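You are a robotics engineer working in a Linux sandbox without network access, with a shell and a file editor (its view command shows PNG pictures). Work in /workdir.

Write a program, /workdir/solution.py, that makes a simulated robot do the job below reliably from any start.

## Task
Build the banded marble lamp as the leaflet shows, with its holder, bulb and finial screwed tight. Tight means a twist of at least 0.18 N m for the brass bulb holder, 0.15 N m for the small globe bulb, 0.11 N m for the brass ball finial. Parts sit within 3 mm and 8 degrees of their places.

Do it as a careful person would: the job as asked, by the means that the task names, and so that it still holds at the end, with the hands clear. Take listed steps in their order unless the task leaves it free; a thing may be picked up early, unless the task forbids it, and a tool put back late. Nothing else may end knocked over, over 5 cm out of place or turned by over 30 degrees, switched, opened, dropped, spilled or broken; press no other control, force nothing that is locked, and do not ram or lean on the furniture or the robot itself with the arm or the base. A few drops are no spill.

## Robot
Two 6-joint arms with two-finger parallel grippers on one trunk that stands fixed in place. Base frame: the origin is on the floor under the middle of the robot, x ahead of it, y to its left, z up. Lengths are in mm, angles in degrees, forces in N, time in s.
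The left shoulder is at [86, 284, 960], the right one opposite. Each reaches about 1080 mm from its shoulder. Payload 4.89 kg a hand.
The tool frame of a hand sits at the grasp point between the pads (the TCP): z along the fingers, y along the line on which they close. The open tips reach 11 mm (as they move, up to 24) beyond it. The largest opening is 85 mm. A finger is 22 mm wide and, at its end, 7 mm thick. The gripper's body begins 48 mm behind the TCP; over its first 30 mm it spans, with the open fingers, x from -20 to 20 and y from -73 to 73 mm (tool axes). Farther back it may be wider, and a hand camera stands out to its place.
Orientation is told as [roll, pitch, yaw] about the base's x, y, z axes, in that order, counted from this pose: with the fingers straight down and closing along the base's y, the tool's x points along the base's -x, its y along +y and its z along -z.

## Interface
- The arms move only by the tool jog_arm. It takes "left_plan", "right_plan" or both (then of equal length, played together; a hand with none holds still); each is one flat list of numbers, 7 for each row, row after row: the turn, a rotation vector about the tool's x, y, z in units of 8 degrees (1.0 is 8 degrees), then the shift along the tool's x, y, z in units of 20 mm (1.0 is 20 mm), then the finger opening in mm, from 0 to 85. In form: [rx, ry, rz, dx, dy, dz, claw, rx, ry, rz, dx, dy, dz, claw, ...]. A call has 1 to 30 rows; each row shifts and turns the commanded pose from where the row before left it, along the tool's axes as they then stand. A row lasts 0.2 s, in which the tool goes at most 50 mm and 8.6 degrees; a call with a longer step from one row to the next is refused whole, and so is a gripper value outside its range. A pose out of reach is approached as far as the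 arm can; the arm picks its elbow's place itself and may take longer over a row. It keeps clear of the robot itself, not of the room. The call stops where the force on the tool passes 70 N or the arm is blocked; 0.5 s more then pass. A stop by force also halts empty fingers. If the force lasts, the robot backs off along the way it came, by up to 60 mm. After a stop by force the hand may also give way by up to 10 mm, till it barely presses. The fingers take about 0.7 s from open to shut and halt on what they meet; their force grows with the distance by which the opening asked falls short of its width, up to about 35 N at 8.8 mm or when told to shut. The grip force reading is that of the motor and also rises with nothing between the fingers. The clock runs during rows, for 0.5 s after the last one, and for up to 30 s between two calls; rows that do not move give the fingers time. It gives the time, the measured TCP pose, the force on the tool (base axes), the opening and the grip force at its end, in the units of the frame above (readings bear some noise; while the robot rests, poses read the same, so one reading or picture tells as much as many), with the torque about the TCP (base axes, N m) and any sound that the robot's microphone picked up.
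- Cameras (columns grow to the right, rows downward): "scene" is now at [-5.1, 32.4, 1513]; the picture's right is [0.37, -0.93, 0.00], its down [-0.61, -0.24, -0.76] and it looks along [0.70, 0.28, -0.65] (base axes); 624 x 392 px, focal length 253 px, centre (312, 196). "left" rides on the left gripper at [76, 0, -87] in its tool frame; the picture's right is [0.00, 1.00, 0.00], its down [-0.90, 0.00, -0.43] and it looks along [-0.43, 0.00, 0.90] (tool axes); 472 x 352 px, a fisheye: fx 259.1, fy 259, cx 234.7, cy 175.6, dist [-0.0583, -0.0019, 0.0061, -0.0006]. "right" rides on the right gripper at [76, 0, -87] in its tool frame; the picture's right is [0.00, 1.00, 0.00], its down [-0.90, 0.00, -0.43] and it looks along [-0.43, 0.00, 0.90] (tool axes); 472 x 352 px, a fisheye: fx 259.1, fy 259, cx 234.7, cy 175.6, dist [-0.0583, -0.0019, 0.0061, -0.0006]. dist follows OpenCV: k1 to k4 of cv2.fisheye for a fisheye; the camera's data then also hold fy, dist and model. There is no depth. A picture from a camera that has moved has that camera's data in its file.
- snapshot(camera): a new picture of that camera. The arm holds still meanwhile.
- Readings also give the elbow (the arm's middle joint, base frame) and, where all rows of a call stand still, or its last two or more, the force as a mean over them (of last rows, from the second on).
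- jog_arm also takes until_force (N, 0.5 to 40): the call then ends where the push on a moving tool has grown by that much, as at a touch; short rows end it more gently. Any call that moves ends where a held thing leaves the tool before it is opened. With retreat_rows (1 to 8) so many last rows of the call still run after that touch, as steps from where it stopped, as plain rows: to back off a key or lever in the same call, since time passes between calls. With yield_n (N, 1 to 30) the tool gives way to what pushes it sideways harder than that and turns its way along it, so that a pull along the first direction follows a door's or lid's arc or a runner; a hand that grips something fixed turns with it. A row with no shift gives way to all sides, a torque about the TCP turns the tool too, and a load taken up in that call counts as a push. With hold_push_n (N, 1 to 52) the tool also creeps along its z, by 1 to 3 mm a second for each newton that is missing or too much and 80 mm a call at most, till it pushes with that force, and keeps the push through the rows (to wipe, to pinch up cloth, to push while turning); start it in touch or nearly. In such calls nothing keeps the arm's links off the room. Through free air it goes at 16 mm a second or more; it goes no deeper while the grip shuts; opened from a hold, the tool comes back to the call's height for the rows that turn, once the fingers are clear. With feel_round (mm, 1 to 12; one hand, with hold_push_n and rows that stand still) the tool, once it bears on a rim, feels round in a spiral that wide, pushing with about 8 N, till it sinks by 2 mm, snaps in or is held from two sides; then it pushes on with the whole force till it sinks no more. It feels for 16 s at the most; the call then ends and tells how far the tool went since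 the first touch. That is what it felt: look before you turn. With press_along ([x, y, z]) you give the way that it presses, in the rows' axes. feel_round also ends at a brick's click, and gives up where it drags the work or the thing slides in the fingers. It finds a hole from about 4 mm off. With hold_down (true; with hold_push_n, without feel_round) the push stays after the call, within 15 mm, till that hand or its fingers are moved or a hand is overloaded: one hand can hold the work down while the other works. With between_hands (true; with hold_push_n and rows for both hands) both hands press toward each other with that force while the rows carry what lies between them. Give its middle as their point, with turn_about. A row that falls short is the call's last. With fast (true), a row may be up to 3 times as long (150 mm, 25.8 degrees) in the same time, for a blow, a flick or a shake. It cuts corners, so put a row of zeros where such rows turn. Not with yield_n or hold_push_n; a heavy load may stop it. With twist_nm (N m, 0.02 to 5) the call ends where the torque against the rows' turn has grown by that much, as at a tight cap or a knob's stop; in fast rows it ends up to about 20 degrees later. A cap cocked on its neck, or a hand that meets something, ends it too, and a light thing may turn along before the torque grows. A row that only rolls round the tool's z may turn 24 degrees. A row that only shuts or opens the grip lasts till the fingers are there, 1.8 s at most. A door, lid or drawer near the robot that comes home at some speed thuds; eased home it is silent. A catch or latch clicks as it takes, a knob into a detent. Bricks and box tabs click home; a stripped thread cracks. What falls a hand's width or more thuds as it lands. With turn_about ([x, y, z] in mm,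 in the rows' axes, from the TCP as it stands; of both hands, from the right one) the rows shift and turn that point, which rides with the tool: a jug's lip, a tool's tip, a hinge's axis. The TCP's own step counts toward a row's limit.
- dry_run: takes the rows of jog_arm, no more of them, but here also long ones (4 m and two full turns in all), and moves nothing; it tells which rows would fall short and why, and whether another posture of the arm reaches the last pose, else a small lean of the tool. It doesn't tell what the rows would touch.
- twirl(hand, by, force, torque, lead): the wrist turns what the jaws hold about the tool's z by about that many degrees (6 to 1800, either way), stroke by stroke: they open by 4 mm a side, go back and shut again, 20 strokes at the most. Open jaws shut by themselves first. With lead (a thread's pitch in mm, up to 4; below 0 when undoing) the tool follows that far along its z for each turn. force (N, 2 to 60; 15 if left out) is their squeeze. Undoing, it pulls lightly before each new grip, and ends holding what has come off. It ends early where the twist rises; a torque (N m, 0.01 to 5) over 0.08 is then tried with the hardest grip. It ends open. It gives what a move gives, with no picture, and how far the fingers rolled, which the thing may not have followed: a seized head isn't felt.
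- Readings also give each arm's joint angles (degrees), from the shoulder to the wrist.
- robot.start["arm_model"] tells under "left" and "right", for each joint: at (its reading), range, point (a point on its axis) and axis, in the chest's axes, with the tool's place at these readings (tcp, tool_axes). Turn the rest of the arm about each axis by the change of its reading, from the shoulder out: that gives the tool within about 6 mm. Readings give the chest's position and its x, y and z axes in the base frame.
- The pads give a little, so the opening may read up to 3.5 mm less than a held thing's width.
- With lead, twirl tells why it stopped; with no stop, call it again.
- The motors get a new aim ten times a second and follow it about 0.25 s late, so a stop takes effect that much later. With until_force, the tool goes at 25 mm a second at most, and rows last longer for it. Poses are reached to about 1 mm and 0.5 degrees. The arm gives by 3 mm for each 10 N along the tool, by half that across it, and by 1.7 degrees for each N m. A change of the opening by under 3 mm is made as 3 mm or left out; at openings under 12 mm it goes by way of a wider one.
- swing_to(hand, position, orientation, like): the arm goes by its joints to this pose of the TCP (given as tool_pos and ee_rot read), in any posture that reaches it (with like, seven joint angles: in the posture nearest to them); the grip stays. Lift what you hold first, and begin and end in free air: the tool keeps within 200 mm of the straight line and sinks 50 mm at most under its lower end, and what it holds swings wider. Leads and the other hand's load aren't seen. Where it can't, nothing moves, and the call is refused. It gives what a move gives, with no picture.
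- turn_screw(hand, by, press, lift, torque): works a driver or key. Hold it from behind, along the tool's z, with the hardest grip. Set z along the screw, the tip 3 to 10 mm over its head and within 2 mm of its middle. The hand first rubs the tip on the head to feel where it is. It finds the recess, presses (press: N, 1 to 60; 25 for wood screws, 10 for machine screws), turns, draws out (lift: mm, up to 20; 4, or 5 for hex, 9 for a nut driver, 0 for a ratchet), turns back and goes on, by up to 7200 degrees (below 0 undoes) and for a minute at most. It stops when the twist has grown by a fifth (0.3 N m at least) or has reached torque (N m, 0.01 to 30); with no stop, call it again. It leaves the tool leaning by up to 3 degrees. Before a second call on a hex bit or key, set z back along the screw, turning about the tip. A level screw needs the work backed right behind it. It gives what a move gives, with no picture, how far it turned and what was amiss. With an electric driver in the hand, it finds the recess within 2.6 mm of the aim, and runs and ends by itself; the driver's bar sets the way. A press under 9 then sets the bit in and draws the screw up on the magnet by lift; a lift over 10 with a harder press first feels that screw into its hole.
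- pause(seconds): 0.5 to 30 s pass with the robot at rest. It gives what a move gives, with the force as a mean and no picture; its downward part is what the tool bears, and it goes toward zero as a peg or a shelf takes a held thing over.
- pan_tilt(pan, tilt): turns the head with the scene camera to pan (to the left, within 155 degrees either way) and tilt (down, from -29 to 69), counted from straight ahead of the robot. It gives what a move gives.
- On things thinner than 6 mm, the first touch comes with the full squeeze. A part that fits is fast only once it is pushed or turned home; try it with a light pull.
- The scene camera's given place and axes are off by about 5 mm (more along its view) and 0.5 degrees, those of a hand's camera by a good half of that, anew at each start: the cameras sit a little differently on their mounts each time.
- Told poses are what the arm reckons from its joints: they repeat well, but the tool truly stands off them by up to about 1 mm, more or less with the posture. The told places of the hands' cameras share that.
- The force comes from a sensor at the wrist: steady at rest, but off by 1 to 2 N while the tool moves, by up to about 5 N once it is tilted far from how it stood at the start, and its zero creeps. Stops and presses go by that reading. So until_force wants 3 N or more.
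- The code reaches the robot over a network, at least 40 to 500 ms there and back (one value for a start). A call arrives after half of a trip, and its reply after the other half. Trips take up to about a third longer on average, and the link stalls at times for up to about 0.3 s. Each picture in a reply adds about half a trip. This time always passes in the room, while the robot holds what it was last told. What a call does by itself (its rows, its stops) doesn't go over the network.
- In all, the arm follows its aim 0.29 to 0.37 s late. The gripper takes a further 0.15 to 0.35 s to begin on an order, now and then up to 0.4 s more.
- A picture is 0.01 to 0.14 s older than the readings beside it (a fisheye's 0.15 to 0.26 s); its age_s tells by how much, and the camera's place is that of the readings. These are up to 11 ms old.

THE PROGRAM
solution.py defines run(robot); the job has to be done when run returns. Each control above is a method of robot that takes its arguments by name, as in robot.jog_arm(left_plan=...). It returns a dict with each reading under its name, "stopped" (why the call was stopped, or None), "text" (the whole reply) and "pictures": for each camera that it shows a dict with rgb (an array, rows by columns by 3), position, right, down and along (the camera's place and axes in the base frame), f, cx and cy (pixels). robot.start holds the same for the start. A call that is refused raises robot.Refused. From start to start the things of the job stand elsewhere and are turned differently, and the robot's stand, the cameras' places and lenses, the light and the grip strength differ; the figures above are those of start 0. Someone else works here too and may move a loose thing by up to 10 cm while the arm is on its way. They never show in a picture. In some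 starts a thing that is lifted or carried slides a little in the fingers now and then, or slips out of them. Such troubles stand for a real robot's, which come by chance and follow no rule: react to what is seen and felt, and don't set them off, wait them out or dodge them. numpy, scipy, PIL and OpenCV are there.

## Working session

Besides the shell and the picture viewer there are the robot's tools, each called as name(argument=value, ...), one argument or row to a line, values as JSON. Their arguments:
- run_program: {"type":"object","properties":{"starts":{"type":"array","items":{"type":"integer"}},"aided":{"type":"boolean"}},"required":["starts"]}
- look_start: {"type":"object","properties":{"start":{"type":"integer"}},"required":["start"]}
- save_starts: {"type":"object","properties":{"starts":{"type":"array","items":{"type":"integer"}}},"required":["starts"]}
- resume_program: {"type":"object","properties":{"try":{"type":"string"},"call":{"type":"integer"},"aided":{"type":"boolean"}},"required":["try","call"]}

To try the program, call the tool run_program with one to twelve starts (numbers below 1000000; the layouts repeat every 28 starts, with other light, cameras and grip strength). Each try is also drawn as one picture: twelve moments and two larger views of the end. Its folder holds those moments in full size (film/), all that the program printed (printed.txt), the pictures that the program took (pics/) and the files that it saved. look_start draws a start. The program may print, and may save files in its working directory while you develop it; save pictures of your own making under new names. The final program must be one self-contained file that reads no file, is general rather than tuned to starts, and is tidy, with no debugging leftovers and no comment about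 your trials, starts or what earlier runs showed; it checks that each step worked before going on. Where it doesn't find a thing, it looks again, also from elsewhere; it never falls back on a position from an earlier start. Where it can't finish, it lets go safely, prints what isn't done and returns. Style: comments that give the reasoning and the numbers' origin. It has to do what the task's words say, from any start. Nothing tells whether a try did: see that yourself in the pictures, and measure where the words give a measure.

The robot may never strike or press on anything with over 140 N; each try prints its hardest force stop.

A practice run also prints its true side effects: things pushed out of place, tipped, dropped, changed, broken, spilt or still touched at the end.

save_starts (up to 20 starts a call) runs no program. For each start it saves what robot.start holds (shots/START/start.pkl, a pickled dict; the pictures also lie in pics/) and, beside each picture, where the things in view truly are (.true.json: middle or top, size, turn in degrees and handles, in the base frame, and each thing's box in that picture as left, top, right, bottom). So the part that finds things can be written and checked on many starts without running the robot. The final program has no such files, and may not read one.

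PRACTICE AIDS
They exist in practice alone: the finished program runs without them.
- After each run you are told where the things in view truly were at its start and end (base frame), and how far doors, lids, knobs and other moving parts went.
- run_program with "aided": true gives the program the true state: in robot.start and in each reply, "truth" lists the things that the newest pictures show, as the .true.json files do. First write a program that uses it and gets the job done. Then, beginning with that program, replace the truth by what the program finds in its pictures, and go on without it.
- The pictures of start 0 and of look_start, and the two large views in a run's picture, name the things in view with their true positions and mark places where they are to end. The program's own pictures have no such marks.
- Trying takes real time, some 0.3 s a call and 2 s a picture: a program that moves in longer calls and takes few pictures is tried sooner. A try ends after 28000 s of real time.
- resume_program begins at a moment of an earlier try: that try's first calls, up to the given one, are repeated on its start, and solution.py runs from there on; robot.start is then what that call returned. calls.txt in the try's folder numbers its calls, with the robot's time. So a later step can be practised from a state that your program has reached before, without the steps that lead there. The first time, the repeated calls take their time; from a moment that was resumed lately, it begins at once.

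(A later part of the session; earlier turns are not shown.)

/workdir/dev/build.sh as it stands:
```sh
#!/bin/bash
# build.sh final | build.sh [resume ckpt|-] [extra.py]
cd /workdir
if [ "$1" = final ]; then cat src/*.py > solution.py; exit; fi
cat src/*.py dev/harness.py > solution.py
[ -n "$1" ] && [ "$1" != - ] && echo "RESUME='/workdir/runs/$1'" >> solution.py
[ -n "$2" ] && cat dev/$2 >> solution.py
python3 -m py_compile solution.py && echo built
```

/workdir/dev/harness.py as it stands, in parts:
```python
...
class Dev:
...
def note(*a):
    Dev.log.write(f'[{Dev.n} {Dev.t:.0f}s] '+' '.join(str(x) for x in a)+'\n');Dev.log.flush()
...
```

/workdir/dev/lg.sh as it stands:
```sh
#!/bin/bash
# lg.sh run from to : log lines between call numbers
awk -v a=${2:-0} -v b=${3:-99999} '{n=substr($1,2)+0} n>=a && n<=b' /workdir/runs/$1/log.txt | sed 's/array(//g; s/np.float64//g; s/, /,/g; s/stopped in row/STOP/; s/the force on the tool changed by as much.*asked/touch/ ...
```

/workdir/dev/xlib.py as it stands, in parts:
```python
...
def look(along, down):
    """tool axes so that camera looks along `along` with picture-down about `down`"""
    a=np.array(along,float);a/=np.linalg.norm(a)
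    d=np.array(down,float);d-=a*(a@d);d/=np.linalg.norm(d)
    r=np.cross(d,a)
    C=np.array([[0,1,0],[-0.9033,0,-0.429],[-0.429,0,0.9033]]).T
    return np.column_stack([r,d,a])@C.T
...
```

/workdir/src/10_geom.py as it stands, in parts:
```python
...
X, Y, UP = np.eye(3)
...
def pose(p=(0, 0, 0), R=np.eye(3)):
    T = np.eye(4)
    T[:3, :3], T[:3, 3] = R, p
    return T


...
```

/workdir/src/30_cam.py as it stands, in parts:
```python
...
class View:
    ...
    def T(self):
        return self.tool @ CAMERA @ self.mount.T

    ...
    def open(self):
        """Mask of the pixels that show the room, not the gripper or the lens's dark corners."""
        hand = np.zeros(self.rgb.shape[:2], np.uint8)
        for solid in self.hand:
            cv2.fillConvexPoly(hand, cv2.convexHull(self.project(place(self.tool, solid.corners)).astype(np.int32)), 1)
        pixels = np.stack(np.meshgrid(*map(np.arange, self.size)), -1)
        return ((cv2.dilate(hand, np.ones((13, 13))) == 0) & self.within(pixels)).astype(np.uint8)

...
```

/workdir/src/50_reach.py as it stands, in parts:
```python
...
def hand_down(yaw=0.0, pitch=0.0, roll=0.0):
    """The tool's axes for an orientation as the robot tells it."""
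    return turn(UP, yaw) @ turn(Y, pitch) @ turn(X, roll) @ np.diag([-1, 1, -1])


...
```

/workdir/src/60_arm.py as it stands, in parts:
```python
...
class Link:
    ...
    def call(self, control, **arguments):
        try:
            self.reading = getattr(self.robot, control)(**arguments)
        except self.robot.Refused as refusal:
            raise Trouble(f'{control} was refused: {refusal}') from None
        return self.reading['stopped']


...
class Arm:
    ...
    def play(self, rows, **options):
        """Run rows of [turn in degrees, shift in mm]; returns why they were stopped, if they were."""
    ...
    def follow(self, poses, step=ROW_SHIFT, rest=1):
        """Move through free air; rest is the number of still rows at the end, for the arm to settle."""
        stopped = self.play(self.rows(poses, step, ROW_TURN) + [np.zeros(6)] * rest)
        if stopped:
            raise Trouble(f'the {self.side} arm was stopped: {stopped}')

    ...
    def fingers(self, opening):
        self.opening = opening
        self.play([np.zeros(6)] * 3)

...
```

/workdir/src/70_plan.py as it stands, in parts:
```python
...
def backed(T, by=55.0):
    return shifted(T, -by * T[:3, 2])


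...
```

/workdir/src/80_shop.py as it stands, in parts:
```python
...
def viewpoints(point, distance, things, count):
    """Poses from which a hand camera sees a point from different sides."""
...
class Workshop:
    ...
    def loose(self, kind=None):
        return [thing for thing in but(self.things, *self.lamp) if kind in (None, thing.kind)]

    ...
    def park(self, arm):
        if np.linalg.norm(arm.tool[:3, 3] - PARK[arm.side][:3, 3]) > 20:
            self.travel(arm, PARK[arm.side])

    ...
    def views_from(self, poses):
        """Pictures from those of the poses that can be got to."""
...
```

```bash
cd /workdir/dev; ./lg.sh 015_start0 226 460 220 | tail -n +18 | head -90
```

```text
[297 1008s]     jog_a l 6  [808.7,243.9,828.9] [-0.1,64.2,95.8] F [0.7,0.9,-0.2] T [-0.11,0.1,-0.13] w 41.6  
[298 1008s]     look
[298 1008s]   confirm finial 1 moved [-0.1 -0.  -0. ] [0.  0.  3.2] sup 0.66 err [-0.1 -0.  -0.1] tilt 0/0 yaw 2.0 
[298 1008s] CKPT 11 harp cpu 1
[299 1014s]     jog_a l 22  [500.0,501.5,1098.8] [-0.3,-0.2,0.1] F [-0.1,1.1,-1.1] T [-0.16,-0.02,0.04] w 41.6  
[300 1021s]     jog_a r 30  [679.6,-182.9,887.8] [0.0,-0.2,-89.6] F [-0.6,-0.9,0.5] T [0.14,-0.1,0.03] w 44.4  
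[301 1022s]     jog_a r 2  [679.6,-182.9,888.0] [0.0,-0.2,-89.6] F [-0.5,-1.0,0.4] T [0.15,-0.08,0.03] w 44.4  
[302 1025s]     jog_a r 3  [679.6,-182.9,888.0] [0.0,-0.2,-90.0] F [-0.3,-1.3,0.5] T [0.19,-0.06,0.01] w 85.2  
[303 1025s]     look
[304 1032s]     jog_a r 29  [680.9,-181.6,888.7] [0.2,-0.3,89.9] F [-0.5,-1.2,0.0] T [0.21,-0.09,0.01] w 85.2  
[305 1032s]     look
[305 1032s]   confirm harp 1 moved [ 0.   0.1 -0. ] [ 0.  0. -0.] sup 0.66 err [0.3 0.6 0. ] tilt 2/2 yaw -0.0 
[305 1032s] PICK harp left lean 0 w 21 [ 680.3 -182.4  817. ]
[306 1038s]     jog_a r 20  [500.4,-500.1,1100.1] [0.1,-0.4,0.1] F [-0.1,-1.0,0.1] T [0.15,-0.04,0.0] w 85.2  
[307 1045s]     jog_a l 29  [682.3,-182.9,929.4] [-2.3,-0.5,-108.9] F [-0.3,1.2,-0.6] T [-0.18,-0.03,0.03] w 35.6  
[308 1045s]     look
[308 1045s]   confirm harp 1 moved [0.6 1.5 0. ] [ 0.6 -0.5 -0.5] sup 0.66 err [0.4 1.3 0.1] tilt 2/2 yaw -0.5 
[309 1048s]     jog_a l 3  [683.4,-182.7,903.4] [-1.9,-0.3,-109.6] F [-0.4,0.6,-1.1] T [-0.09,-0.05,0.04] w 35.6  
[310 1050s]     jog_a l 6 {'until_force': 5.0} [682.3,-182.9,876.7] [-1.9,-0.3,-109.6] F [-0.5,0.9,0.0] T [-0.13,-0.06,0.03] w 35.6  
[311 1052s]     jog_a l 3  [682.3,-182.9,876.8] [-1.9,-0.3,-109.5] F [-0.7,1.0,0.2] T [-0.14,-0.08,0.05] w 21.6  
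[312 1054s]     jog_a l 5 {'until_force': 25} [681.8,-182.9,898.8] [-1.9,-0.3,-109.6] F [-0.3,0.2,-2.0] T [-0.01,-0.02,0.02] w 21.6  
[313 1056s]     jog_a l 4  [681.8,-182.8,931.9] [-1.9,-0.3,-109.6] F [-0.3,0.5,-1.7] T [-0.08,-0.05,0.02] w 21.6  
[313 1056s] MATE harp
[314 1061s]     jog_a l 24  [708.7,60.7,1050.0] [0.2,0.1,-24.0] F [-0.6,0.4,-2.0] T [-0.03,-0.08,0.02] w 21.6  
[315 1061s]     look
[315 1061s]   held moved [ 0.8 -0.2 -0.5] [-0.2 -0.3  0. ] sup 0.74 0.78 err [-0.1 -0.  -0.2] tilt 0/1 yaw -1.0
[315 1061s]   confirm foot 11 moved [-0.1 -0.4 -0. ] [-0.   0.   0.2] sup 0.78 err [-0.6  0.   0.5] tilt 0/0 yaw 0.3 err [-0.6  0.  -0.1] tilt 0/0 yaw 44.3
[316 1064s]     jog_a l 2  [708.6,59.7,1051.9] [-0.2,0.4,-23.5] F [-0.1,0.9,-1.8] T [-0.12,-0.01,0.03] w 21.6  
[317 1065s]     jog_a l 2  [708.4,59.8,1040.8] [0.2,0.0,-24.0] F [-0.4,0.7,-0.9] T [-0.08,-0.07,0.04] w 21.6  
[318 1066s]     jog_a l 2  [708.4,59.9,1037.3] [0.2,0.1,-23.5] F [-0.6,0.7,-1.1] T [-0.1,-0.06,0.05] w 21.6  
[319 1069s]     jog_a l 6 {'until_force': 5.0} [708.8,59.9,1014.7] [0.1,0.1,-23.7] F [1.0,1.3,0.2] T [-0.13,-0.11,0.03] w 21.6 STOP 6 (left hand): touch
[319 1069s]   reached 149.4973240255124
[320 1069s]     look
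[321 1071s]     jog_a l 3  [708.8,59.9,1014.6] [0.1,0.1,-23.6] F [-0.3,0.6,-0.3] T [-0.09,-0.04,0.04] w 35.6  
[322 1074s]     jog_a l 6  [708.3,59.8,1069.9] [0.1,0.1,-23.6] F [-0.5,0.9,-0.6] T [-0.13,-0.06,0.03] w 35.6  
[323 1074s]     look
[323 1074s]   confirm foot 12 moved [-0.1 -0.3  0. ] [ 0.   0.  -0.5] sup 0.71 err [-0.6 -0.3  0.5] tilt 0/0 yaw -0.2 err [-0.6  0.7 -0. ] tilt 0/1 yaw -1.2
[323 1074s] CKPT 12 shade cpu 3
[323 1074s] PICK shade right lean 0 w 2 [ 853.2 -195.6  794. ]
[324 1080s]     jog_a l 22  [499.8,499.7,1101.1] [0.0,0.1,0.0] F [0.0,0.4,-1.1] T [-0.08,0.0,0.02] w 35.6  
[325 1086s]     jog_a r 23  [828.8,-124.4,907.7] [-0.1,0.2,19.0] F [-0.9,-1.1,0.8] T [0.18,-0.16,0.01] w 24.4  
[326 1086s]     look
[326 1086s]   confirm shade 1 moved [-0.5  0.1  0. ] [-0.  -0.   2.5] sup 0.7 err [-0.3  0.5  0. ] tilt 0/0 yaw -28.4 
[327 1089s]     jog_a r 3  [825.3,-125.9,881.5] [-0.1,-0.3,21.6] F [-0.5,-0.7,0.0] T [0.13,-0.11,0.03] w 24.4  
[328 1091s]     jog_a r 6 {'until_force': 5.0} [825.1,-125.5,853.3] [0.4,0.2,21.6] F [-0.6,-1.1,0.0] T [0.18,-0.12,0.02] w 24.4  
[329 1093s]     jog_a r 3  [825.1,-125.5,853.4] [0.3,0.2,21.7] F [0.0,-1.5,0.4] T [0.16,-0.08,0.04] w 4.8  
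[330 1095s]     jog_a r 5 {'until_force': 25} [824.9,-125.5,874.8] [0.5,0.2,21.6] F [-0.4,-0.7,-0.9] T [0.18,-0.07,0.0] w 4.8  
[331 1097s]     jog_a r 4  [824.8,-125.6,907.9] [0.5,0.2,21.6] F [-0.6,-0.8,-1.3] T [0.19,-0.08,0.0] w 4.8  
[331 1097s] MATE shade
[332 1104s]     jog_a r 30  [725.8,-67.0,1157.8] [0.2,-0.1,90.2] F [-0.1,-1.1,-0.6] T [0.18,-0.02,0.02] w 4.8  
[333 1110s]     jog_a r 23  [672.0,-5.0,1052.3] [0.2,0.5,150.7] F [-0.6,-0.9,-0.2] T [0.1,-0.08,0.0] w 4.8  
[334 1110s]     look
[334 1110s]   held moved [-0.2 -2.1 -0.4] [-0.7  0.4 -1.5] sup 0.38 0.72 err [-0.1  0.9 -0.6] tilt 1/0 yaw -28.8
[334 1110s]   confirm foot 12 moved [ 0.8 -0.4 -0. ] [ 0.  -0.  -0.3] sup 0.58 err [ 0.1 -0.7  0.5] tilt 0/0 yaw -0.5 err [ 0.1  0.3 -0. ] tilt 0/1 yaw -1.5
[335 1112s]     jog_a r 2  [673.3,-5.7,1052.2] [-0.8,-0.1,151.9] F [-0.5,-0.9,-0.2] T [0.1,-0.07,0.0] w 4.8  
[336 1114s]     jog_a r 2  [673.5,-5.6,1040.9] [-0.8,-0.1,151.9] F [-0.6,-0.6,-0.3] T [0.08,-0.1,0.01] w 4.8  
[337 1115s]     jog_a r 2  [673.5,-5.7,1037.7] [-1.1,0.2,152.4] F [-0.3,-0.7,-0.4] T [0.07,-0.05,0.01] w 4.8  
[338 1118s]     jog_a r 6 {'until_force': 5.0} [674.3,-5.0,1016.6] [-1.7,0.3,152.4] F [-0.5,-1.4,0.5] T [0.2,-0.12,0.0] w 4.8 STOP 6 (right hand): touch
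[338 1118s]   reached 165.14383125294705
[339 1118s]     look
[340 1120s]     jog_a r 3  [674.0,-5.1,1016.5] [-1.3,0.0,152.4] F [-0.3,-1.3,0.3] T [0.21,-0.09,0.01] w 24.0  
[341 1122s]     jog_a r 6  [673.5,-6.6,1071.7] [-1.3,0.0,152.4] F [-0.9,-1.2,0.0] T [0.19,-0.16,0.0] w 24.0  
[342 1122s]     look
[342 1122s]   confirm foot 13 moved [-0.2  0.5 -0. ] [ 0.  -0.  -0.3] sup 0.6 err [-0.  -0.2  0.5] tilt 0/0 yaw -0.8 err [-0.1  0.8 -0. ] tilt 0/1 yaw -28.8
[342 1122s] CKPT 13 finial cpu 5
[342 1122s] PICK finial left lean 0 w 27 [809.9 230.  759.9]
[343 1131s]     jog_a r 30  [528.8,-411.8,1096.6] [0.0,-0.1,26.7] F [-0.5,-0.9,0.0] T [0.15,-0.07,-0.01] w 24.0  
[344 1134s]     jog_a r 10  [498.2,-498.5,1101.8] [-0.1,0.1,0.1] F [-0.8,-0.8,-0.1] T [0.14,-0.11,-0.01] w 24.0  
[345 1141s]     jog_a l 30  [770.3,263.1,867.5] [-0.3,-0.2,-123.4] F [-0.6,0.3,-0.3] T [-0.05,-0.08,0.0] w 41.6  
[346 1144s]     jog_a l 8  [809.4,230.0,834.4] [-0.2,0.1,-141.0] F [-0.5,0.7,-0.6] T [-0.1,-0.05,0.01] w 41.6  
[347 1144s]     look
[347 1144s]   confirm finial 1 moved [-0.2  0.6 -0. ] [-0.  -0.   2.1] sup 0.63 err [-0.2  0.6 -0.1] tilt 0/0 yaw 4.1 
[348 1146s]     jog_a l 3  [809.3,229.7,808.2] [0.2,-0.1,-138.9] F [-0.5,0.8,-1.2] T [-0.14,-0.07,0.02] w 41.6  
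[349 1148s]     jog_a l 6 {'until_force': 5.0} [809.9,230.9,780.6] [0.2,-0.1,-138.9] F [-0.1,0.3,-0.6] T [-0.05,0.01,0.04] w 41.6  
[350 1150s]     jog_a l 3  [810.2,231.0,781.0] [-0.1,0.1,-138.9] F [-0.4,0.2,-0.7] T [-0.08,-0.08,0.03] w 25.6  
[351 1152s]     jog_a l 5 {'until_force': 25} [809.8,231.1,802.8] [-0.2,0.0,-138.9] F [-0.6,0.1,-1.7] T [-0.02,-0.07,0.01] w 25.6  
[352 1154s]     jog_a l 4  [810.3,231.5,836.1] [-0.2,0.0,-138.9] F [-1.2,0.9,-1.7] T [-0.14,-0.17,0.03] w 25.6  
[352 1154s] MATE finial
[353 1161s]     jog_a l 30  [729.4,48.9,1078.5] [0.1,-0.1,-30.1] F [-0.8,1.1,-1.8] T [-0.18,-0.1,0.02] w 25.6  
[354 1162s]     jog_a l 4  [729.5,49.1,1078.6] [0.1,-0.1,-30.2] F [-0.7,1.2,-1.8] T [-0.19,-0.1,0.03] w 25.6  
[355 1162s]     look
[355 1162s]   held moved [ 0.4 -0.3  0.4] [-0.  0. -0.] sup 0.71 0.79 err [-0.8  0.7  0.3] tilt 0/0 yaw 3.8
[355 1162s]   confirm foot 13 moved [-0.7 -0.4  0. ] [ 0.  -0.   0.8] sup 0.72 err [-0.8 -0.6  0.5] tilt 0/0 yaw -0.0 err [-0.8  0.3 -0. ] tilt 0/1 yaw -28.0
[356 1165s]     jog_a l 3  [707.2,58.9,1078.2] [0.1,-0.1,-29.0] F [-0.3,0.2,-1.2] T [-0.02,-0.02,0.02] w 25.6  
[357 1166s]     jog_a l 2  [706.7,60.1,1068.8] [-0.3,0.2,-28.5] F [-0.4,0.4,-1.5] T [-0.06,-0.03,0.01] w 25.6  
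[358 1168s]     jog_a l 2  [708.7,59.3,1064.1] [0.1,-0.1,-29.0] F [-0.3,0.6,-0.7] T [-0.1,-0.01,0.03] w 25.6  
[359 1170s]     jog_a l 3 {'until_force': 5.0} [708.2,59.6,1055.6] [0.2,-0.1,-29.0] F [-0.7,0.9,-0.1] T [-0.08,-0.07,0.03] w 25.6 STOP 3 (left hand): touch
[359 1170s]   reached 275.42378693634464
[360 1234s]     twirl l 0 {'hand': 'left','by': 1800,'force': 15,'torque': 0.16,'lead': 1.0} [708.8,60.1,1054.5] [-0.4,-0.4,-169.7] F [-0.3,0.5,-0.5] T [-0.09,-0.03,0.02] w 38.4  {'fingers rolled': 1040.0,'strokes': 7}
[361 1298s]     twirl l 0 {'hand': 'left','by': 1800,'force': 15,'torque': 0.16,'lead': 1.0} [709.5,58.3,1054.7] [-0.3,-0.1,-169.1] F [-0.1,0.8,-0.7] T [-0.12,0.0,0.01] w 38.4  {'fingers rolled': 900.0,'strokes': 6}
```

```bash
cd /workdir
cd dev; python3 lk.py 015_start0 315 320 334 339 342 355 -k 2 -c 2
```

```text
(no output)
```

View /tmp/m.png

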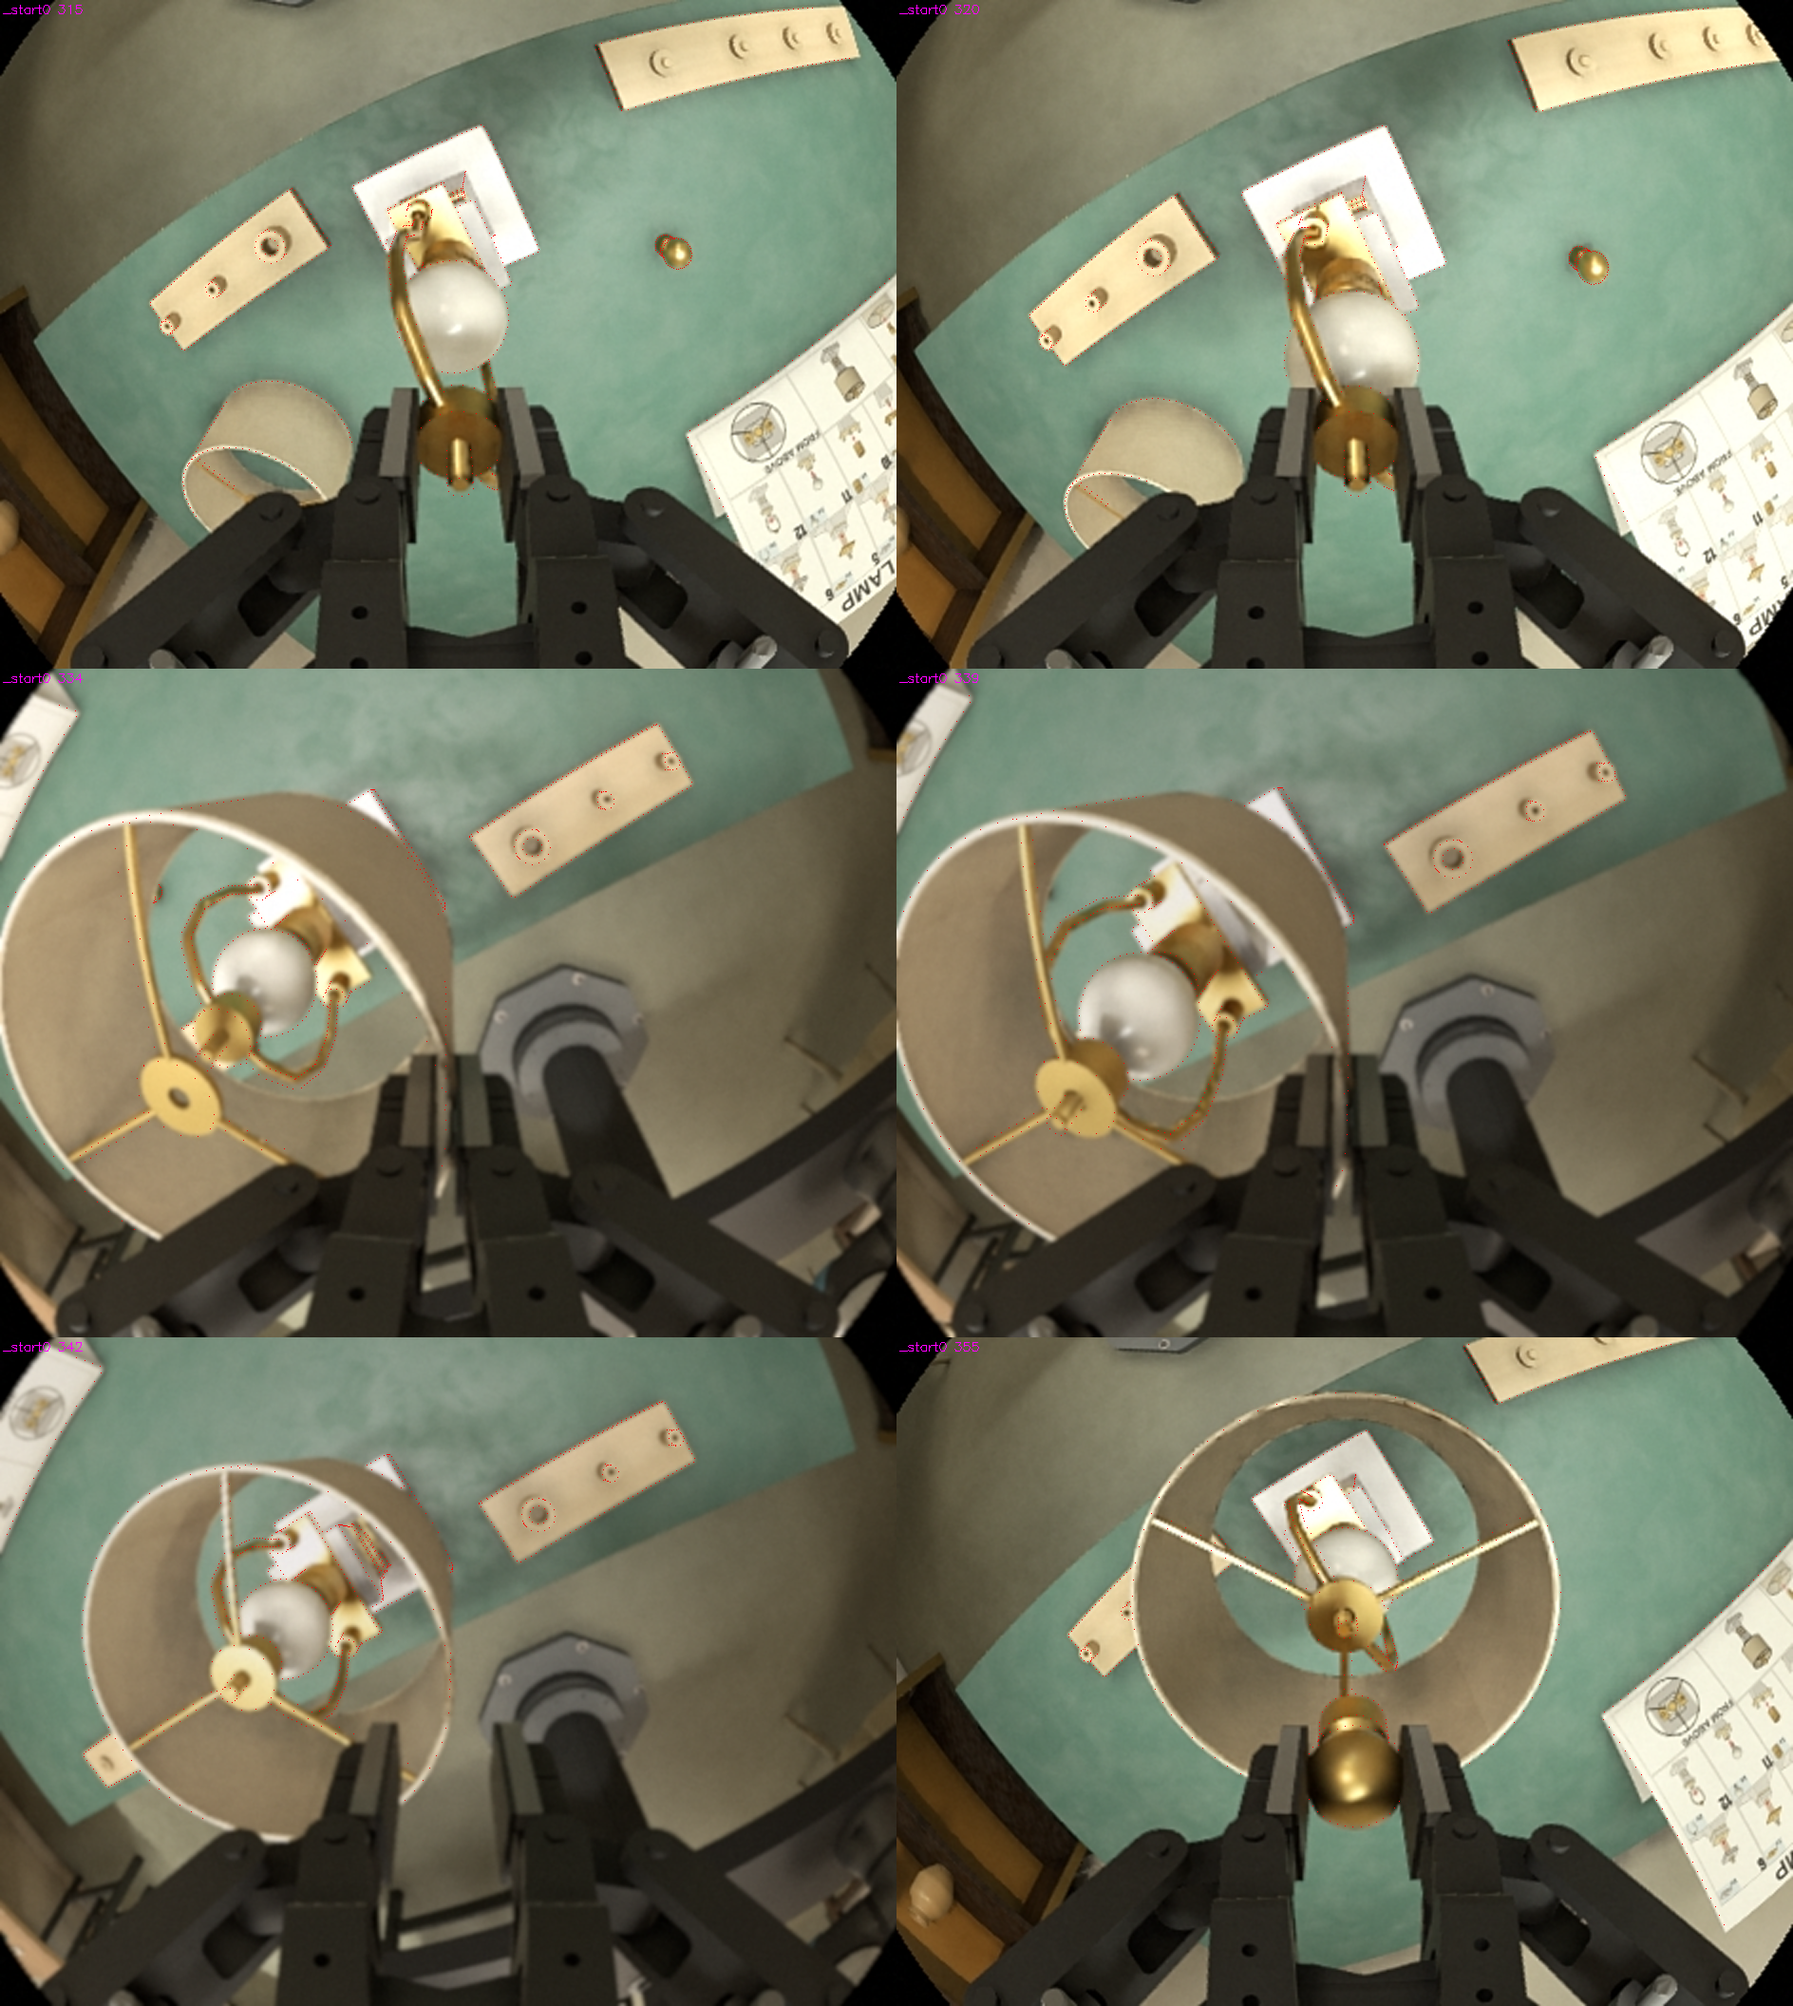

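View /workdir/runs/015_start0/film.png

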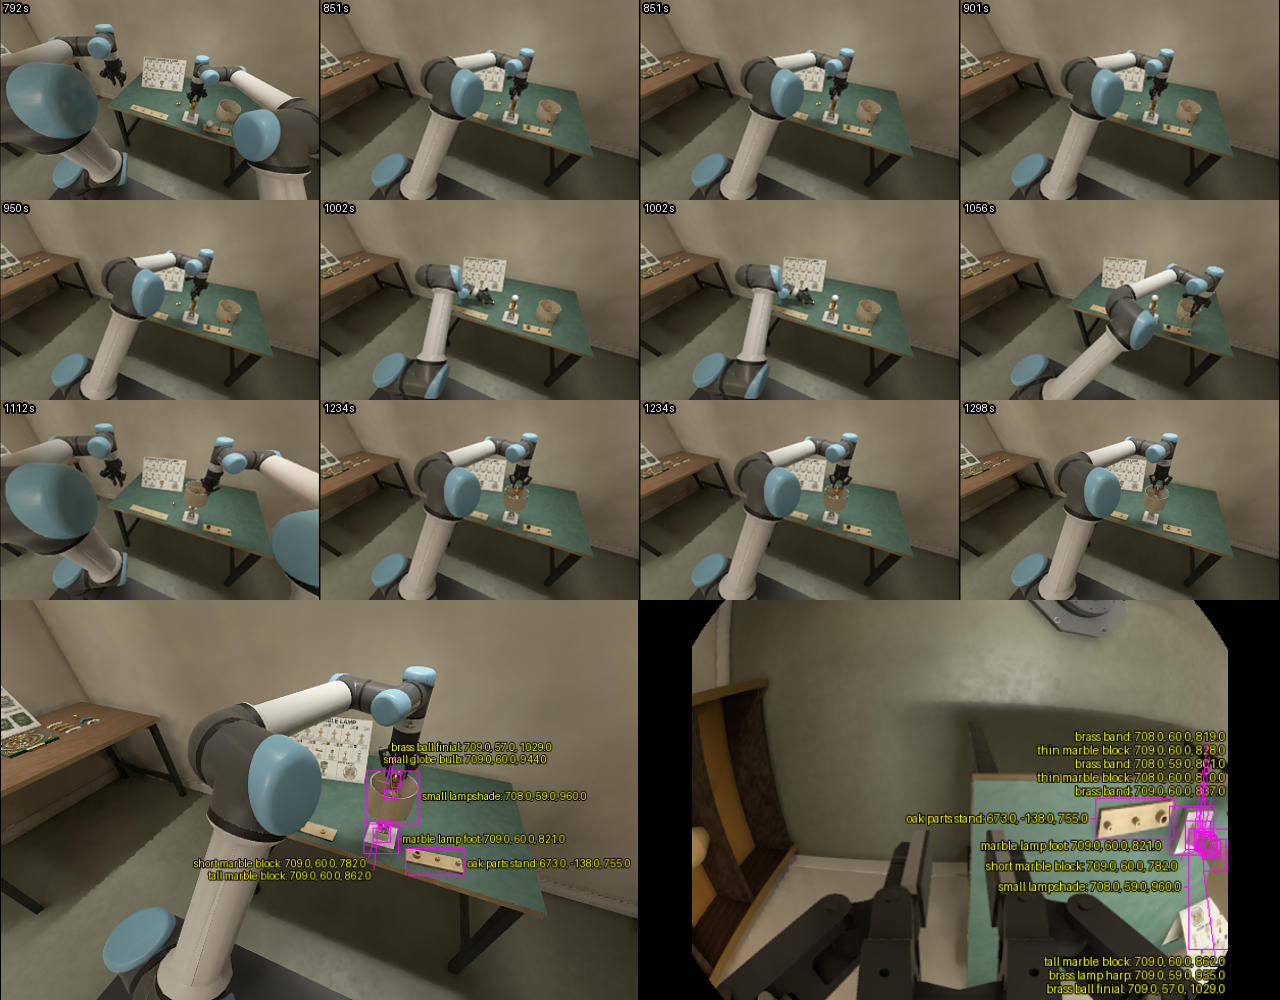

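```bash
cd /workdir; ls runs/015_start0/*.pkl; cat > dev/x_h.py <<'E'
def MAIN(j):
    Dev.n=361;a=j.arms['left'];a.opening=38
    a.look()
    for k in range(4):
        st=j.link.call('twirl',hand='left',by=900,force=15,torque=.16,lead=1.0);a.look()
        note([t for t in Dev.truth if 'finial' in t['name'] or 'harp' in t['name'] or 'shade' in t['name']])
        if st: break
    a.follow([backed(a.tool)],step=15);a.look()
    f=j.loose('finial')[0];f.T=j.lamp[0].T@pose(268*UP);j.lamp.append(f)
    j.views_from(viewpoints(f.middle,150,j.things,3))
    j.park(a);j.park(j.arms['right'])
E
dev/build.sh 015_start0/ck342.pkl x_h.py
```

```text
runs/015_start0/ck298.pkl
runs/015_start0/ck323.pkl
runs/015_start0/ck342.pkl
runs/015_start0/looks.pkl
built
```

resume_program(
  try="015_start0",
  call=361,
  aided=true,
)

```text
start 0: the program ran to its end; ended at 1361 s after 13 calls; force stops 0; side effects: none; picture: runs/016_start0/film.png
truly, at the start (base frame, mm): marble lamp foot middle [953.0, 3.0, 821.0], turned -90.0 degrees; short marble block middle [904.0, 267.0, 756.0], turned -154.0 degrees; brass band middle [657.0, 520.0, 761.0], turned -91.0 degrees; thin marble block middle [823.0, 638.0, 746.0], turned -10.0 degrees; brass band middle [656.0, 445.0, 761.0], turned -91.0 degrees; thin marble block middle [742.0, 193.0, 746.0], turned 26.0 degrees; brass band middle [655.0, 370.0, 761.0], turned -91.0 degrees; tall marble block middle [912.0, 435.0, 762.0], turned 153.0 degrees; harp saddle middle [770.0, 358.0, 752.0], turned 90.0 degrees; brass lamp harp middle [680.0, -182.0, 817.0], turned -85.0 degrees; small lampshade middle [853.0, -196.0, 794.0], turned 110.0 degrees; brass bulb holder middle [671.0, 26.0, 755.0], turned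 39.0 degrees; small globe bulb middle [799.0, -14.0, 759.0], turned -83.0 degrees; brass ball finial middle [839.0, 190.0, 752.0], turned 123.0 degrees; oak parts stand middle [675.0, -137.0, 755.0], turned -85.0 degrees; oak peg board middle [655.0, 395.0, 751.0], turned -91.0 degrees
truly, at the end (base frame, mm): marble lamp foot middle [709.0, 60.0, 821.0], turned -89.0 degrees; short marble block middle [709.0, 60.0, 782.0], turned -179.0 degrees; brass band middle [709.0, 60.0, 837.0], turned 92.0 degrees; thin marble block middle [708.0, 60.0, 810.0], turned -179.0 degrees; brass band middle [708.0, 59.0, 801.0], turned 1.0 degrees; thin marble block middle [709.0, 60.0, 828.0], turned -179.0 degrees; brass band middle [708.0, 60.0, 819.0], turned 91.0 degrees; tall marble block middle [709.0, 60.0, 862.0], turned 91.0 degrees; harp saddle middle [709.0, 60.0, 896.0], turned 2.0 degrees; brass lamp harp middle [709.0, 59.0, 955.0], turned 2.0 degrees; small lampshade middle [709.0, 59.0, 960.0], turned -121.0 degrees; brass bulb holder middle [709.0, 60.0, 910.0], turned 84.0 degrees; small globe bulb middle [709.0, 60.0, 944.0], turned 47.0 degrees; brass ball finial middle [709.0, 59.0, 1029.0], turned -173.0 degrees; oak peg board middle [655.0, 395.0, 751.0], turned -91.0 degrees
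lamp 14 1361s cpu 1
```

```bash
cd /workdir/dev; ./lg.sh 016_start0 226 460 720 | head -90
```

```text
[362 0s]     look
[363 1334s]     twirl l 0 {'hand': 'left','by': 900,'force': 15,'torque': 0.16,'lead': 1.0} [708.9,58.9,1054.7] [0.0,0.3,11.4] F [0.3,0.5,-0.5] T [-0.08,0.04,0.02] w 38.0 the twist at the wrist rose to the torque asked for {'fingers rolled': 230.0,'strokes': 4}
[364 1334s]     look
[364 1334s] [{'name': 'harp saddle','centre': [709.0,60.0,896.0],'size': [82.0,32.0,24.0],'yaw': 2.0,'tilt': 0,'foot_top_z': [884.0,908.0]},{'name': 'brass lamp harp','centre': [709.0,59.0,955.0],'size': [88.0,22.0,130.0],'yaw': 2.0,'tilt': 0,'foot_top_z': [890.0,1020.0]},{'name': 'small lampshade','centre': [709.0,59.0,960.0],'size': [150.0,150.0,108.0],'yaw': -121.0,'tilt': 0,'foot_top_z': [905.0,1014.0]},{'name': 'brass ball finial','centre': [709.0,59.0,1029.0],'size': [27.0,27.0,40.0],'yaw': -173.0,'tilt': 0,'foot_top_z': [1008.0,1049.0]}]
[365 1336s]     jog_a l 5  [708.6,59.0,1109.8] [-0.1,0.3,11.4] F [-1.1,0.6,-0.9] T [-0.11,-0.15,0.04] w 38.0  
[366 1336s]     look
[367 1341s]     jog_a l 12  [715.8,70.3,1076.6] [0.1,-0.1,60.2] F [-0.8,0.6,-0.3] T [-0.09,-0.1,0.02] w 38.0  
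[368 1343s]     jog_a l 3  [715.7,70.3,1076.6] [0.1,-0.1,60.2] F [-0.7,0.4,-0.4] T [-0.07,-0.1,0.02] w 85.2  
[369 1343s]     look
[370 1350s]     jog_a l 29  [702.4,49.6,1076.9] [-0.2,-0.1,-119.8] F [-0.1,0.8,-0.8] T [-0.11,-0.01,0.01] w 85.2  
[371 1350s]     look
[372 1355s]     jog_a l 18  [704.4,62.2,1078.1] [0.4,-20.2,-30.3] F [-0.3,0.0,-0.6] T [-0.03,-0.05,0.01] w 85.2  
[373 1355s]     look
[374 1361s]     jog_a l 22  [499.2,499.4,1100.1] [-0.1,0.0,0.0] F [0.3,0.5,-1.1] T [-0.09,0.02,0.02] w 85.2  
```

```bash
cd /workdir; cat > dev/x_t.py <<'E'
def curve(j,a,name,n=24,step=2.0):
    a.fingers(0);out=[]
    def rd():
        a.look();r=j.link.reading;y={t['name']:t['yaw'] for t in Dev.truth}
        out.append(f"{r[a.side+'_ee_rot'][2]:.1f} T{r[a.side+'_torque'][2]:.2f} p{[v for k,v in y.items() if name in k]} f{y.get('marble lamp foot')} sd{y.get('harp saddle')} sh{y.get('small lampshade')} {r.get('heard','')}".replace('.0',''))
    rd()
    for k in range(n):
        a.play([np.r_[0,0,step,0,0,0],np.zeros(6),np.zeros(6)]);rd()
    print(' | '.join(out))
def MAIN(j):
    t=j.link.reading['time_s']
    if t<800: curve(j,j.arms['right'],'holder',22,3)
    elif t<1000:
        a=j.arms['left'];a.opening=62;a.follow([pose((709.2,60,1000),hand_down(-100))],step=15);a.follow([pose((709.2,60,972),hand_down(-100))],step=10);curve(j,a,'bulb',22,3)
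    else:
        j.link.call('twirl',hand='left',by=900,force=15,torque=.16,lead=1.0);curve(j,j.arms['left'],'finial',22,3)
E
dev/build.sh 015_start0/ck342.pkl x_t.py
```

```text
built
```

resume_program(
  try="015_start0",
  call=361,
  aided=true,
)

```text
start 0: the program ran to its end; ended at 1383 s after 47 calls; force stops 0; side effects: ml finial is still touched; picture: runs/017_start0/film.png
truly, at the start (base frame, mm): marble lamp foot middle [953.0, 3.0, 821.0], turned -90.0 degrees; short marble block middle [904.0, 267.0, 756.0], turned -154.0 degrees; brass band middle [657.0, 520.0, 761.0], turned -91.0 degrees; thin marble block middle [823.0, 638.0, 746.0], turned -10.0 degrees; brass band middle [656.0, 445.0, 761.0], turned -91.0 degrees; thin marble block middle [742.0, 193.0, 746.0], turned 26.0 degrees; brass band middle [655.0, 370.0, 761.0], turned -91.0 degrees; tall marble block middle [912.0, 435.0, 762.0], turned 153.0 degrees; harp saddle middle [770.0, 358.0, 752.0], turned 90.0 degrees; brass lamp harp middle [680.0, -182.0, 817.0], turned -85.0 degrees; small lampshade middle [853.0, -196.0, 794.0], turned 110.0 degrees; brass bulb holder middle [671.0, 26.0, 755.0], turned 39.0 degrees; small globe bulb middle [799.0, -14.0, 759.0], turned -83.0 degrees; brass ball finial middle [839.0, 190.0, 752.0], turned 123.0 degrees; oak parts stand middle [675.0, -137.0, 755.0], turned -85.0 degrees; oak peg board middle [655.0, 395.0, 751.0], turned -91.0 degrees
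truly, at the end (base frame, mm): marble lamp foot middle [709.0, 60.0, 821.0], turned -89.0 degrees; short marble block middle [709.0, 60.0, 782.0], turned -180.0 degrees; brass band middle [709.0, 60.0, 837.0], turned 87.0 degrees; thin marble block middle [709.0, 60.0, 810.0], turned 178.0 degrees; brass band middle [709.0, 59.0, 801.0], turned -1.0 degrees; thin marble block middle [709.0, 60.0, 828.0], turned 177.0 degrees; brass band middle [709.0, 60.0, 819.0], turned 88.0 degrees; tall marble block middle [709.0, 60.0, 862.0], turned 85.0 degrees; harp saddle middle [709.0, 60.0, 896.0], turned -5.0 degrees; brass lamp harp middle [709.0, 60.0, 955.0], turned -6.0 degrees; small lampshade middle [708.0, 60.0, 960.0], turned -128.0 degrees; brass bulb holder middle [709.0, 60.0, 910.0], turned 79.0 degrees; small globe bulb middle [709.0, 60.0, 944.0], turned 42.0 degrees; brass ball finial middle [709.0, 60.0, 1029.0], turned 165.0 degrees; oak parts stand middle [673.0, -138.0, 755.0], turned -84.0 degrees
11.3 T02 p[-173] f-89 sd2 sh-121  | 8.6 T0.20 p[-176] f-89 sd1 sh-122  | 5.7 T0.22 p[-179] f-89 sd1 sh-122  | 2.7 T0.29 p[178] f-89 sd0 sh-123  | -0.2 T0.28 p[177] f-89 sd-1 sh-123  | -3.3 T0.24 p[176] f-89 sd-1 sh-124  | -6.2 T0.28 p[175] f-89 sd-2 sh-124  | -9.1 T0.32 p[174] f-89 sd-2 sh-125  | -12.1 T0.31 p[173] f-89 sd-3 sh-125  | -15.3 T0.38 p[172] f-89 sd-3 sh-126  | -18.3 T0.32 p[171] f-89 sd-3 sh-126  | -21.3 T0.30 p[171] f-89 sd-3 sh-126  | -24.2 T0.32 p[170] f-89 sd-3 sh-126  | -27 T0.33 p[170] f-89 sd-4 sh-127  | -30.3 T0.34 p[169] f-89 sd-4 sh-127  | -33.1 T0.36 p[168] f-89 sd-4 sh-127  | -36 T0.40 p[168] f-89 sd-4 sh-127  | -39.1 T0.39 p[167] f-89 sd-5 sh-128  | -42.1 T0.30 p[166] f-89 sd-5 sh-128  | -45.4 T0.28 p[166] f-89 sd-5 sh-128  | -48.2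 T0.34 p[166] f-89 sd-5 sh-128  | -51.1 T0.35 p[165] f-89 sd-5 sh-128  | -54.2 T0.37 p[165] f-89 sd-5 sh-128 
lamp 13 1382s cpu 1
```

resume_program(
  try="014_start0",
  call=283,
  aided=true,
)

```text
start 0: the program ran to its end; ended at 1025 s after 48 calls; force stops 0; side effects: ml bulb is still touched; picture: runs/018_start0/film.png
truly, at the start (base frame, mm): marble lamp foot middle [953.0, 3.0, 821.0], turned -90.0 degrees; short marble block middle [904.0, 267.0, 756.0], turned -154.0 degrees; brass band middle [657.0, 520.0, 761.0], turned -91.0 degrees; thin marble block middle [823.0, 638.0, 746.0], turned -10.0 degrees; brass band middle [656.0, 445.0, 761.0], turned -91.0 degrees; thin marble block middle [742.0, 193.0, 746.0], turned 26.0 degrees; brass band middle [655.0, 370.0, 761.0], turned -91.0 degrees; tall marble block middle [912.0, 435.0, 762.0], turned 153.0 degrees; harp saddle middle [770.0, 358.0, 752.0], turned 90.0 degrees; brass lamp harp middle [680.0, -182.0, 817.0], turned -85.0 degrees; small lampshade middle [853.0, -196.0, 794.0], turned 110.0 degrees; brass bulb holder middle [671.0, 26.0, 755.0], turned 39.0 degrees; small globe bulb middle [799.0, -14.0, 759.0], turned -83.0 degrees; brass ball finial middle [839.0, 190.0, 752.0], turned 123.0 degrees; oak parts stand middle [675.0, -137.0, 755.0], turned -85.0 degrees; oak peg board middle [655.0, 395.0, 751.0], turned -91.0 degrees
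truly, at the end (base frame, mm): marble lamp foot middle [710.0, 60.0, 821.0], turned -98.0 degrees; short marble block middle [710.0, 60.0, 782.0], turned 171.0 degrees; brass band middle [710.0, 60.0, 837.0], turned 78.0 degrees; thin marble block middle [710.0, 60.0, 810.0], turned 169.0 degrees; brass band middle [710.0, 59.0, 801.0], turned -10.0 degrees; thin marble block middle [710.0, 60.0, 828.0], turned 168.0 degrees; brass band middle [710.0, 60.0, 819.0], turned 78.0 degrees; tall marble block middle [710.0, 60.0, 862.0], turned 76.0 degrees; harp saddle middle [710.0, 60.0, 896.0], turned -15.0 degrees; brass lamp harp middle [680.0, -183.0, 817.0], turned -84.0 degrees; small lampshade middle [853.0, -196.0, 794.0], turned 110.0 degrees; brass bulb holder middle [710.0, 60.0, 909.0], turned 30.0 degrees; small globe bulb middle [710.0, 60.0, 944.0], turned -9.0 degrees; brass ball finial middle [839.0, 190.0, 752.0], turned 123.0 degrees; oak parts stand middle [673.0, -138.0, 755.0], turned -84.0 degrees; oak peg board middle [655.0, 395.0, 751.0], turned -91.0 degrees
-100 T04 p[84, 47] f-89 sd2 sh110  | -102.3 T0.17 p[83, 44] f-89 sd1 sh110  | -105.2 T0.29 p[80, 41] f-89 sd1 sh110  | -108.2 T0.31 p[78, 38] f-89 sd0 sh110  | -111.2 T0.30 p[75, 35] f-89 sd-1 sh110  | -114.3 T0.41 p[71, 32] f-89 sd-1 sh110  | -116.9 T0.40 p[69, 30] f-89 sd-2 sh110  | -119.9 T0.46 p[66, 27] f-89 sd-2 sh110  | -122.8 T0.51 p[63, 24] f-89 sd-3 sh110  | -125.7 T0.57 p[60, 21] f-89 sd-3 sh110  | -128.7 T0.69 p[57, 18] f-89 sd-4 sh110  | -131.5 T0.71 p[55, 15] f-89 sd-4 sh110  | -134.6 T0.70 p[52, 13] f-89 sd-4 sh110  | -138 T0.63 p[49, 10] f-90 sd-5 sh110  | -140.6 T0.70 p[48, 9] f-90 sd-5 sh110  | -143.7 T0.60 p[46, 7] f-92 sd-7 sh110  | -146.7 T0.69 p[44, 4] f-93 sd-9 sh110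  | -150 T0.58 p[41, 1] f-93 sd-9 sh110  | -152.5 T0.74 p[39, 0] f-93 sd-9 sh110  | -155.5 T0.79 p[38, -1] f-93 sd-10 sh110  | -158.4 T0.84 p[36, -3] f-93 sd-10 sh110  | -161.6 T0.67 p[33, -6] f-96 sd-12 sh110  | -164.7 T0.57 p[30, -9] f-98 sd-15 sh110 
lamp 13 1024s cpu 1
```

resume_program(
  try="012_start0",
  call=250,
  aided=true,
)

```text
start 0: the program ran to its end; ended at 843 s after 46 calls; force stops 0; side effects: ml holder is still touched; picture: runs/019_start0/film.png
truly, at the start (base frame, mm): marble lamp foot middle [953.0, 3.0, 821.0], turned -90.0 degrees; short marble block middle [904.0, 267.0, 756.0], turned -154.0 degrees; brass band middle [657.0, 520.0, 761.0], turned -91.0 degrees; thin marble block middle [823.0, 638.0, 746.0], turned -10.0 degrees; brass band middle [656.0, 445.0, 761.0], turned -91.0 degrees; thin marble block middle [742.0, 193.0, 746.0], turned 26.0 degrees; brass band middle [655.0, 370.0, 761.0], turned -91.0 degrees; tall marble block middle [912.0, 435.0, 762.0], turned 153.0 degrees; harp saddle middle [770.0, 358.0, 752.0], turned 90.0 degrees; brass lamp harp middle [680.0, -182.0, 817.0], turned -85.0 degrees; small lampshade middle [853.0, -196.0, 794.0], turned 110.0 degrees; brass bulb holder middle [671.0, 26.0, 755.0], turned 39.0 degrees; small globe bulb middle [799.0, -14.0, 759.0], turned -83.0 degrees; brass ball finial middle [839.0, 190.0, 752.0], turned 123.0 degrees; oak parts stand middle [675.0, -137.0, 755.0], turned -85.0 degrees; oak peg board middle [655.0, 395.0, 751.0], turned -91.0 degrees
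truly, at the end (base frame, mm): marble lamp foot middle [709.0, 60.0, 821.0], turned -90.0 degrees; short marble block middle [709.0, 60.0, 782.0], turned 180.0 degrees; brass band middle [709.0, 60.0, 837.0], turned 87.0 degrees; thin marble block middle [709.0, 61.0, 810.0], turned 178.0 degrees; brass band middle [709.0, 60.0, 801.0], turned -1.0 degrees; thin marble block middle [709.0, 60.0, 828.0], turned 177.0 degrees; brass band middle [709.0, 60.0, 819.0], turned 88.0 degrees; tall marble block middle [709.0, 60.0, 862.0], turned 86.0 degrees; harp saddle middle [709.0, 60.0, 896.0], turned -5.0 degrees; brass lamp harp middle [680.0, -182.0, 817.0], turned -84.0 degrees; small lampshade middle [853.0, -196.0, 794.0], turned 110.0 degrees; brass bulb holder middle [709.0, 60.0, 910.0], turned 67.0 degrees; small globe bulb middle [667.0, -79.0, 788.0], turned 159.0 degrees; brass ball finial middle [839.0, 190.0, 752.0], turned 123.0 degrees; oak parts stand middle [674.0, -138.0, 755.0], turned -84.0 degrees; oak peg board middle [655.0, 395.0, 751.0], turned -91.0 degrees
40.8 T-02 p[85] f-89 sd1 sh110  | 38.5 T0.23 p[84] f-89 sd1 sh110  | 35.5 T0.28 p[82] f-89 sd0 sh110  | 32.6 T0.31 p[79] f-89 sd-1 sh110  | 29.3 T0.29 p[76] f-89 sd-1 sh110  | 26.5 T0.30 p[74] f-89 sd-2 sh110  | 23.5 T0.39 p[71] f-89 sd-3 sh110  | 20.8 T0.42 p[71] f-89 sd-3 sh110  | 17.5 T0.33 p[70] f-89 sd-3 sh110  | 14.7 T0.30 p[70] f-89 sd-3 sh110  | 11.5 T0.28 p[70] f-89 sd-3 sh110  | 8.4 T0.21 p[69] f-89 sd-3 sh110  | 5.4 T0.18 p[69] f-89 sd-3 sh110  | 2.2 T0.16 p[69] f-89 sd-3 sh110  | -1.2 T04 p[69] f-90 sd-3 sh110  | -3.9 T0.13 p[69] f-90 sd-3 sh110  | -6.7 T0.32 p[69] f-90 sd-4 sh110  | -9.2 T0.40 p[68] f-90 sd-4 sh110  | -12.1 T0.45 p[68] f-90 sd-4 sh110  | -15.5 T0.37 p[67] f-90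 sd-4 sh110  | -18.4 T0.33 p[67] f-90 sd-4 sh110  | -21.8 T0.24 p[67] f-90 sd-4 sh110  | -24.6 T0.24 p[67] f-90 sd-5 sh110 
lamp 13 842s cpu 2
```

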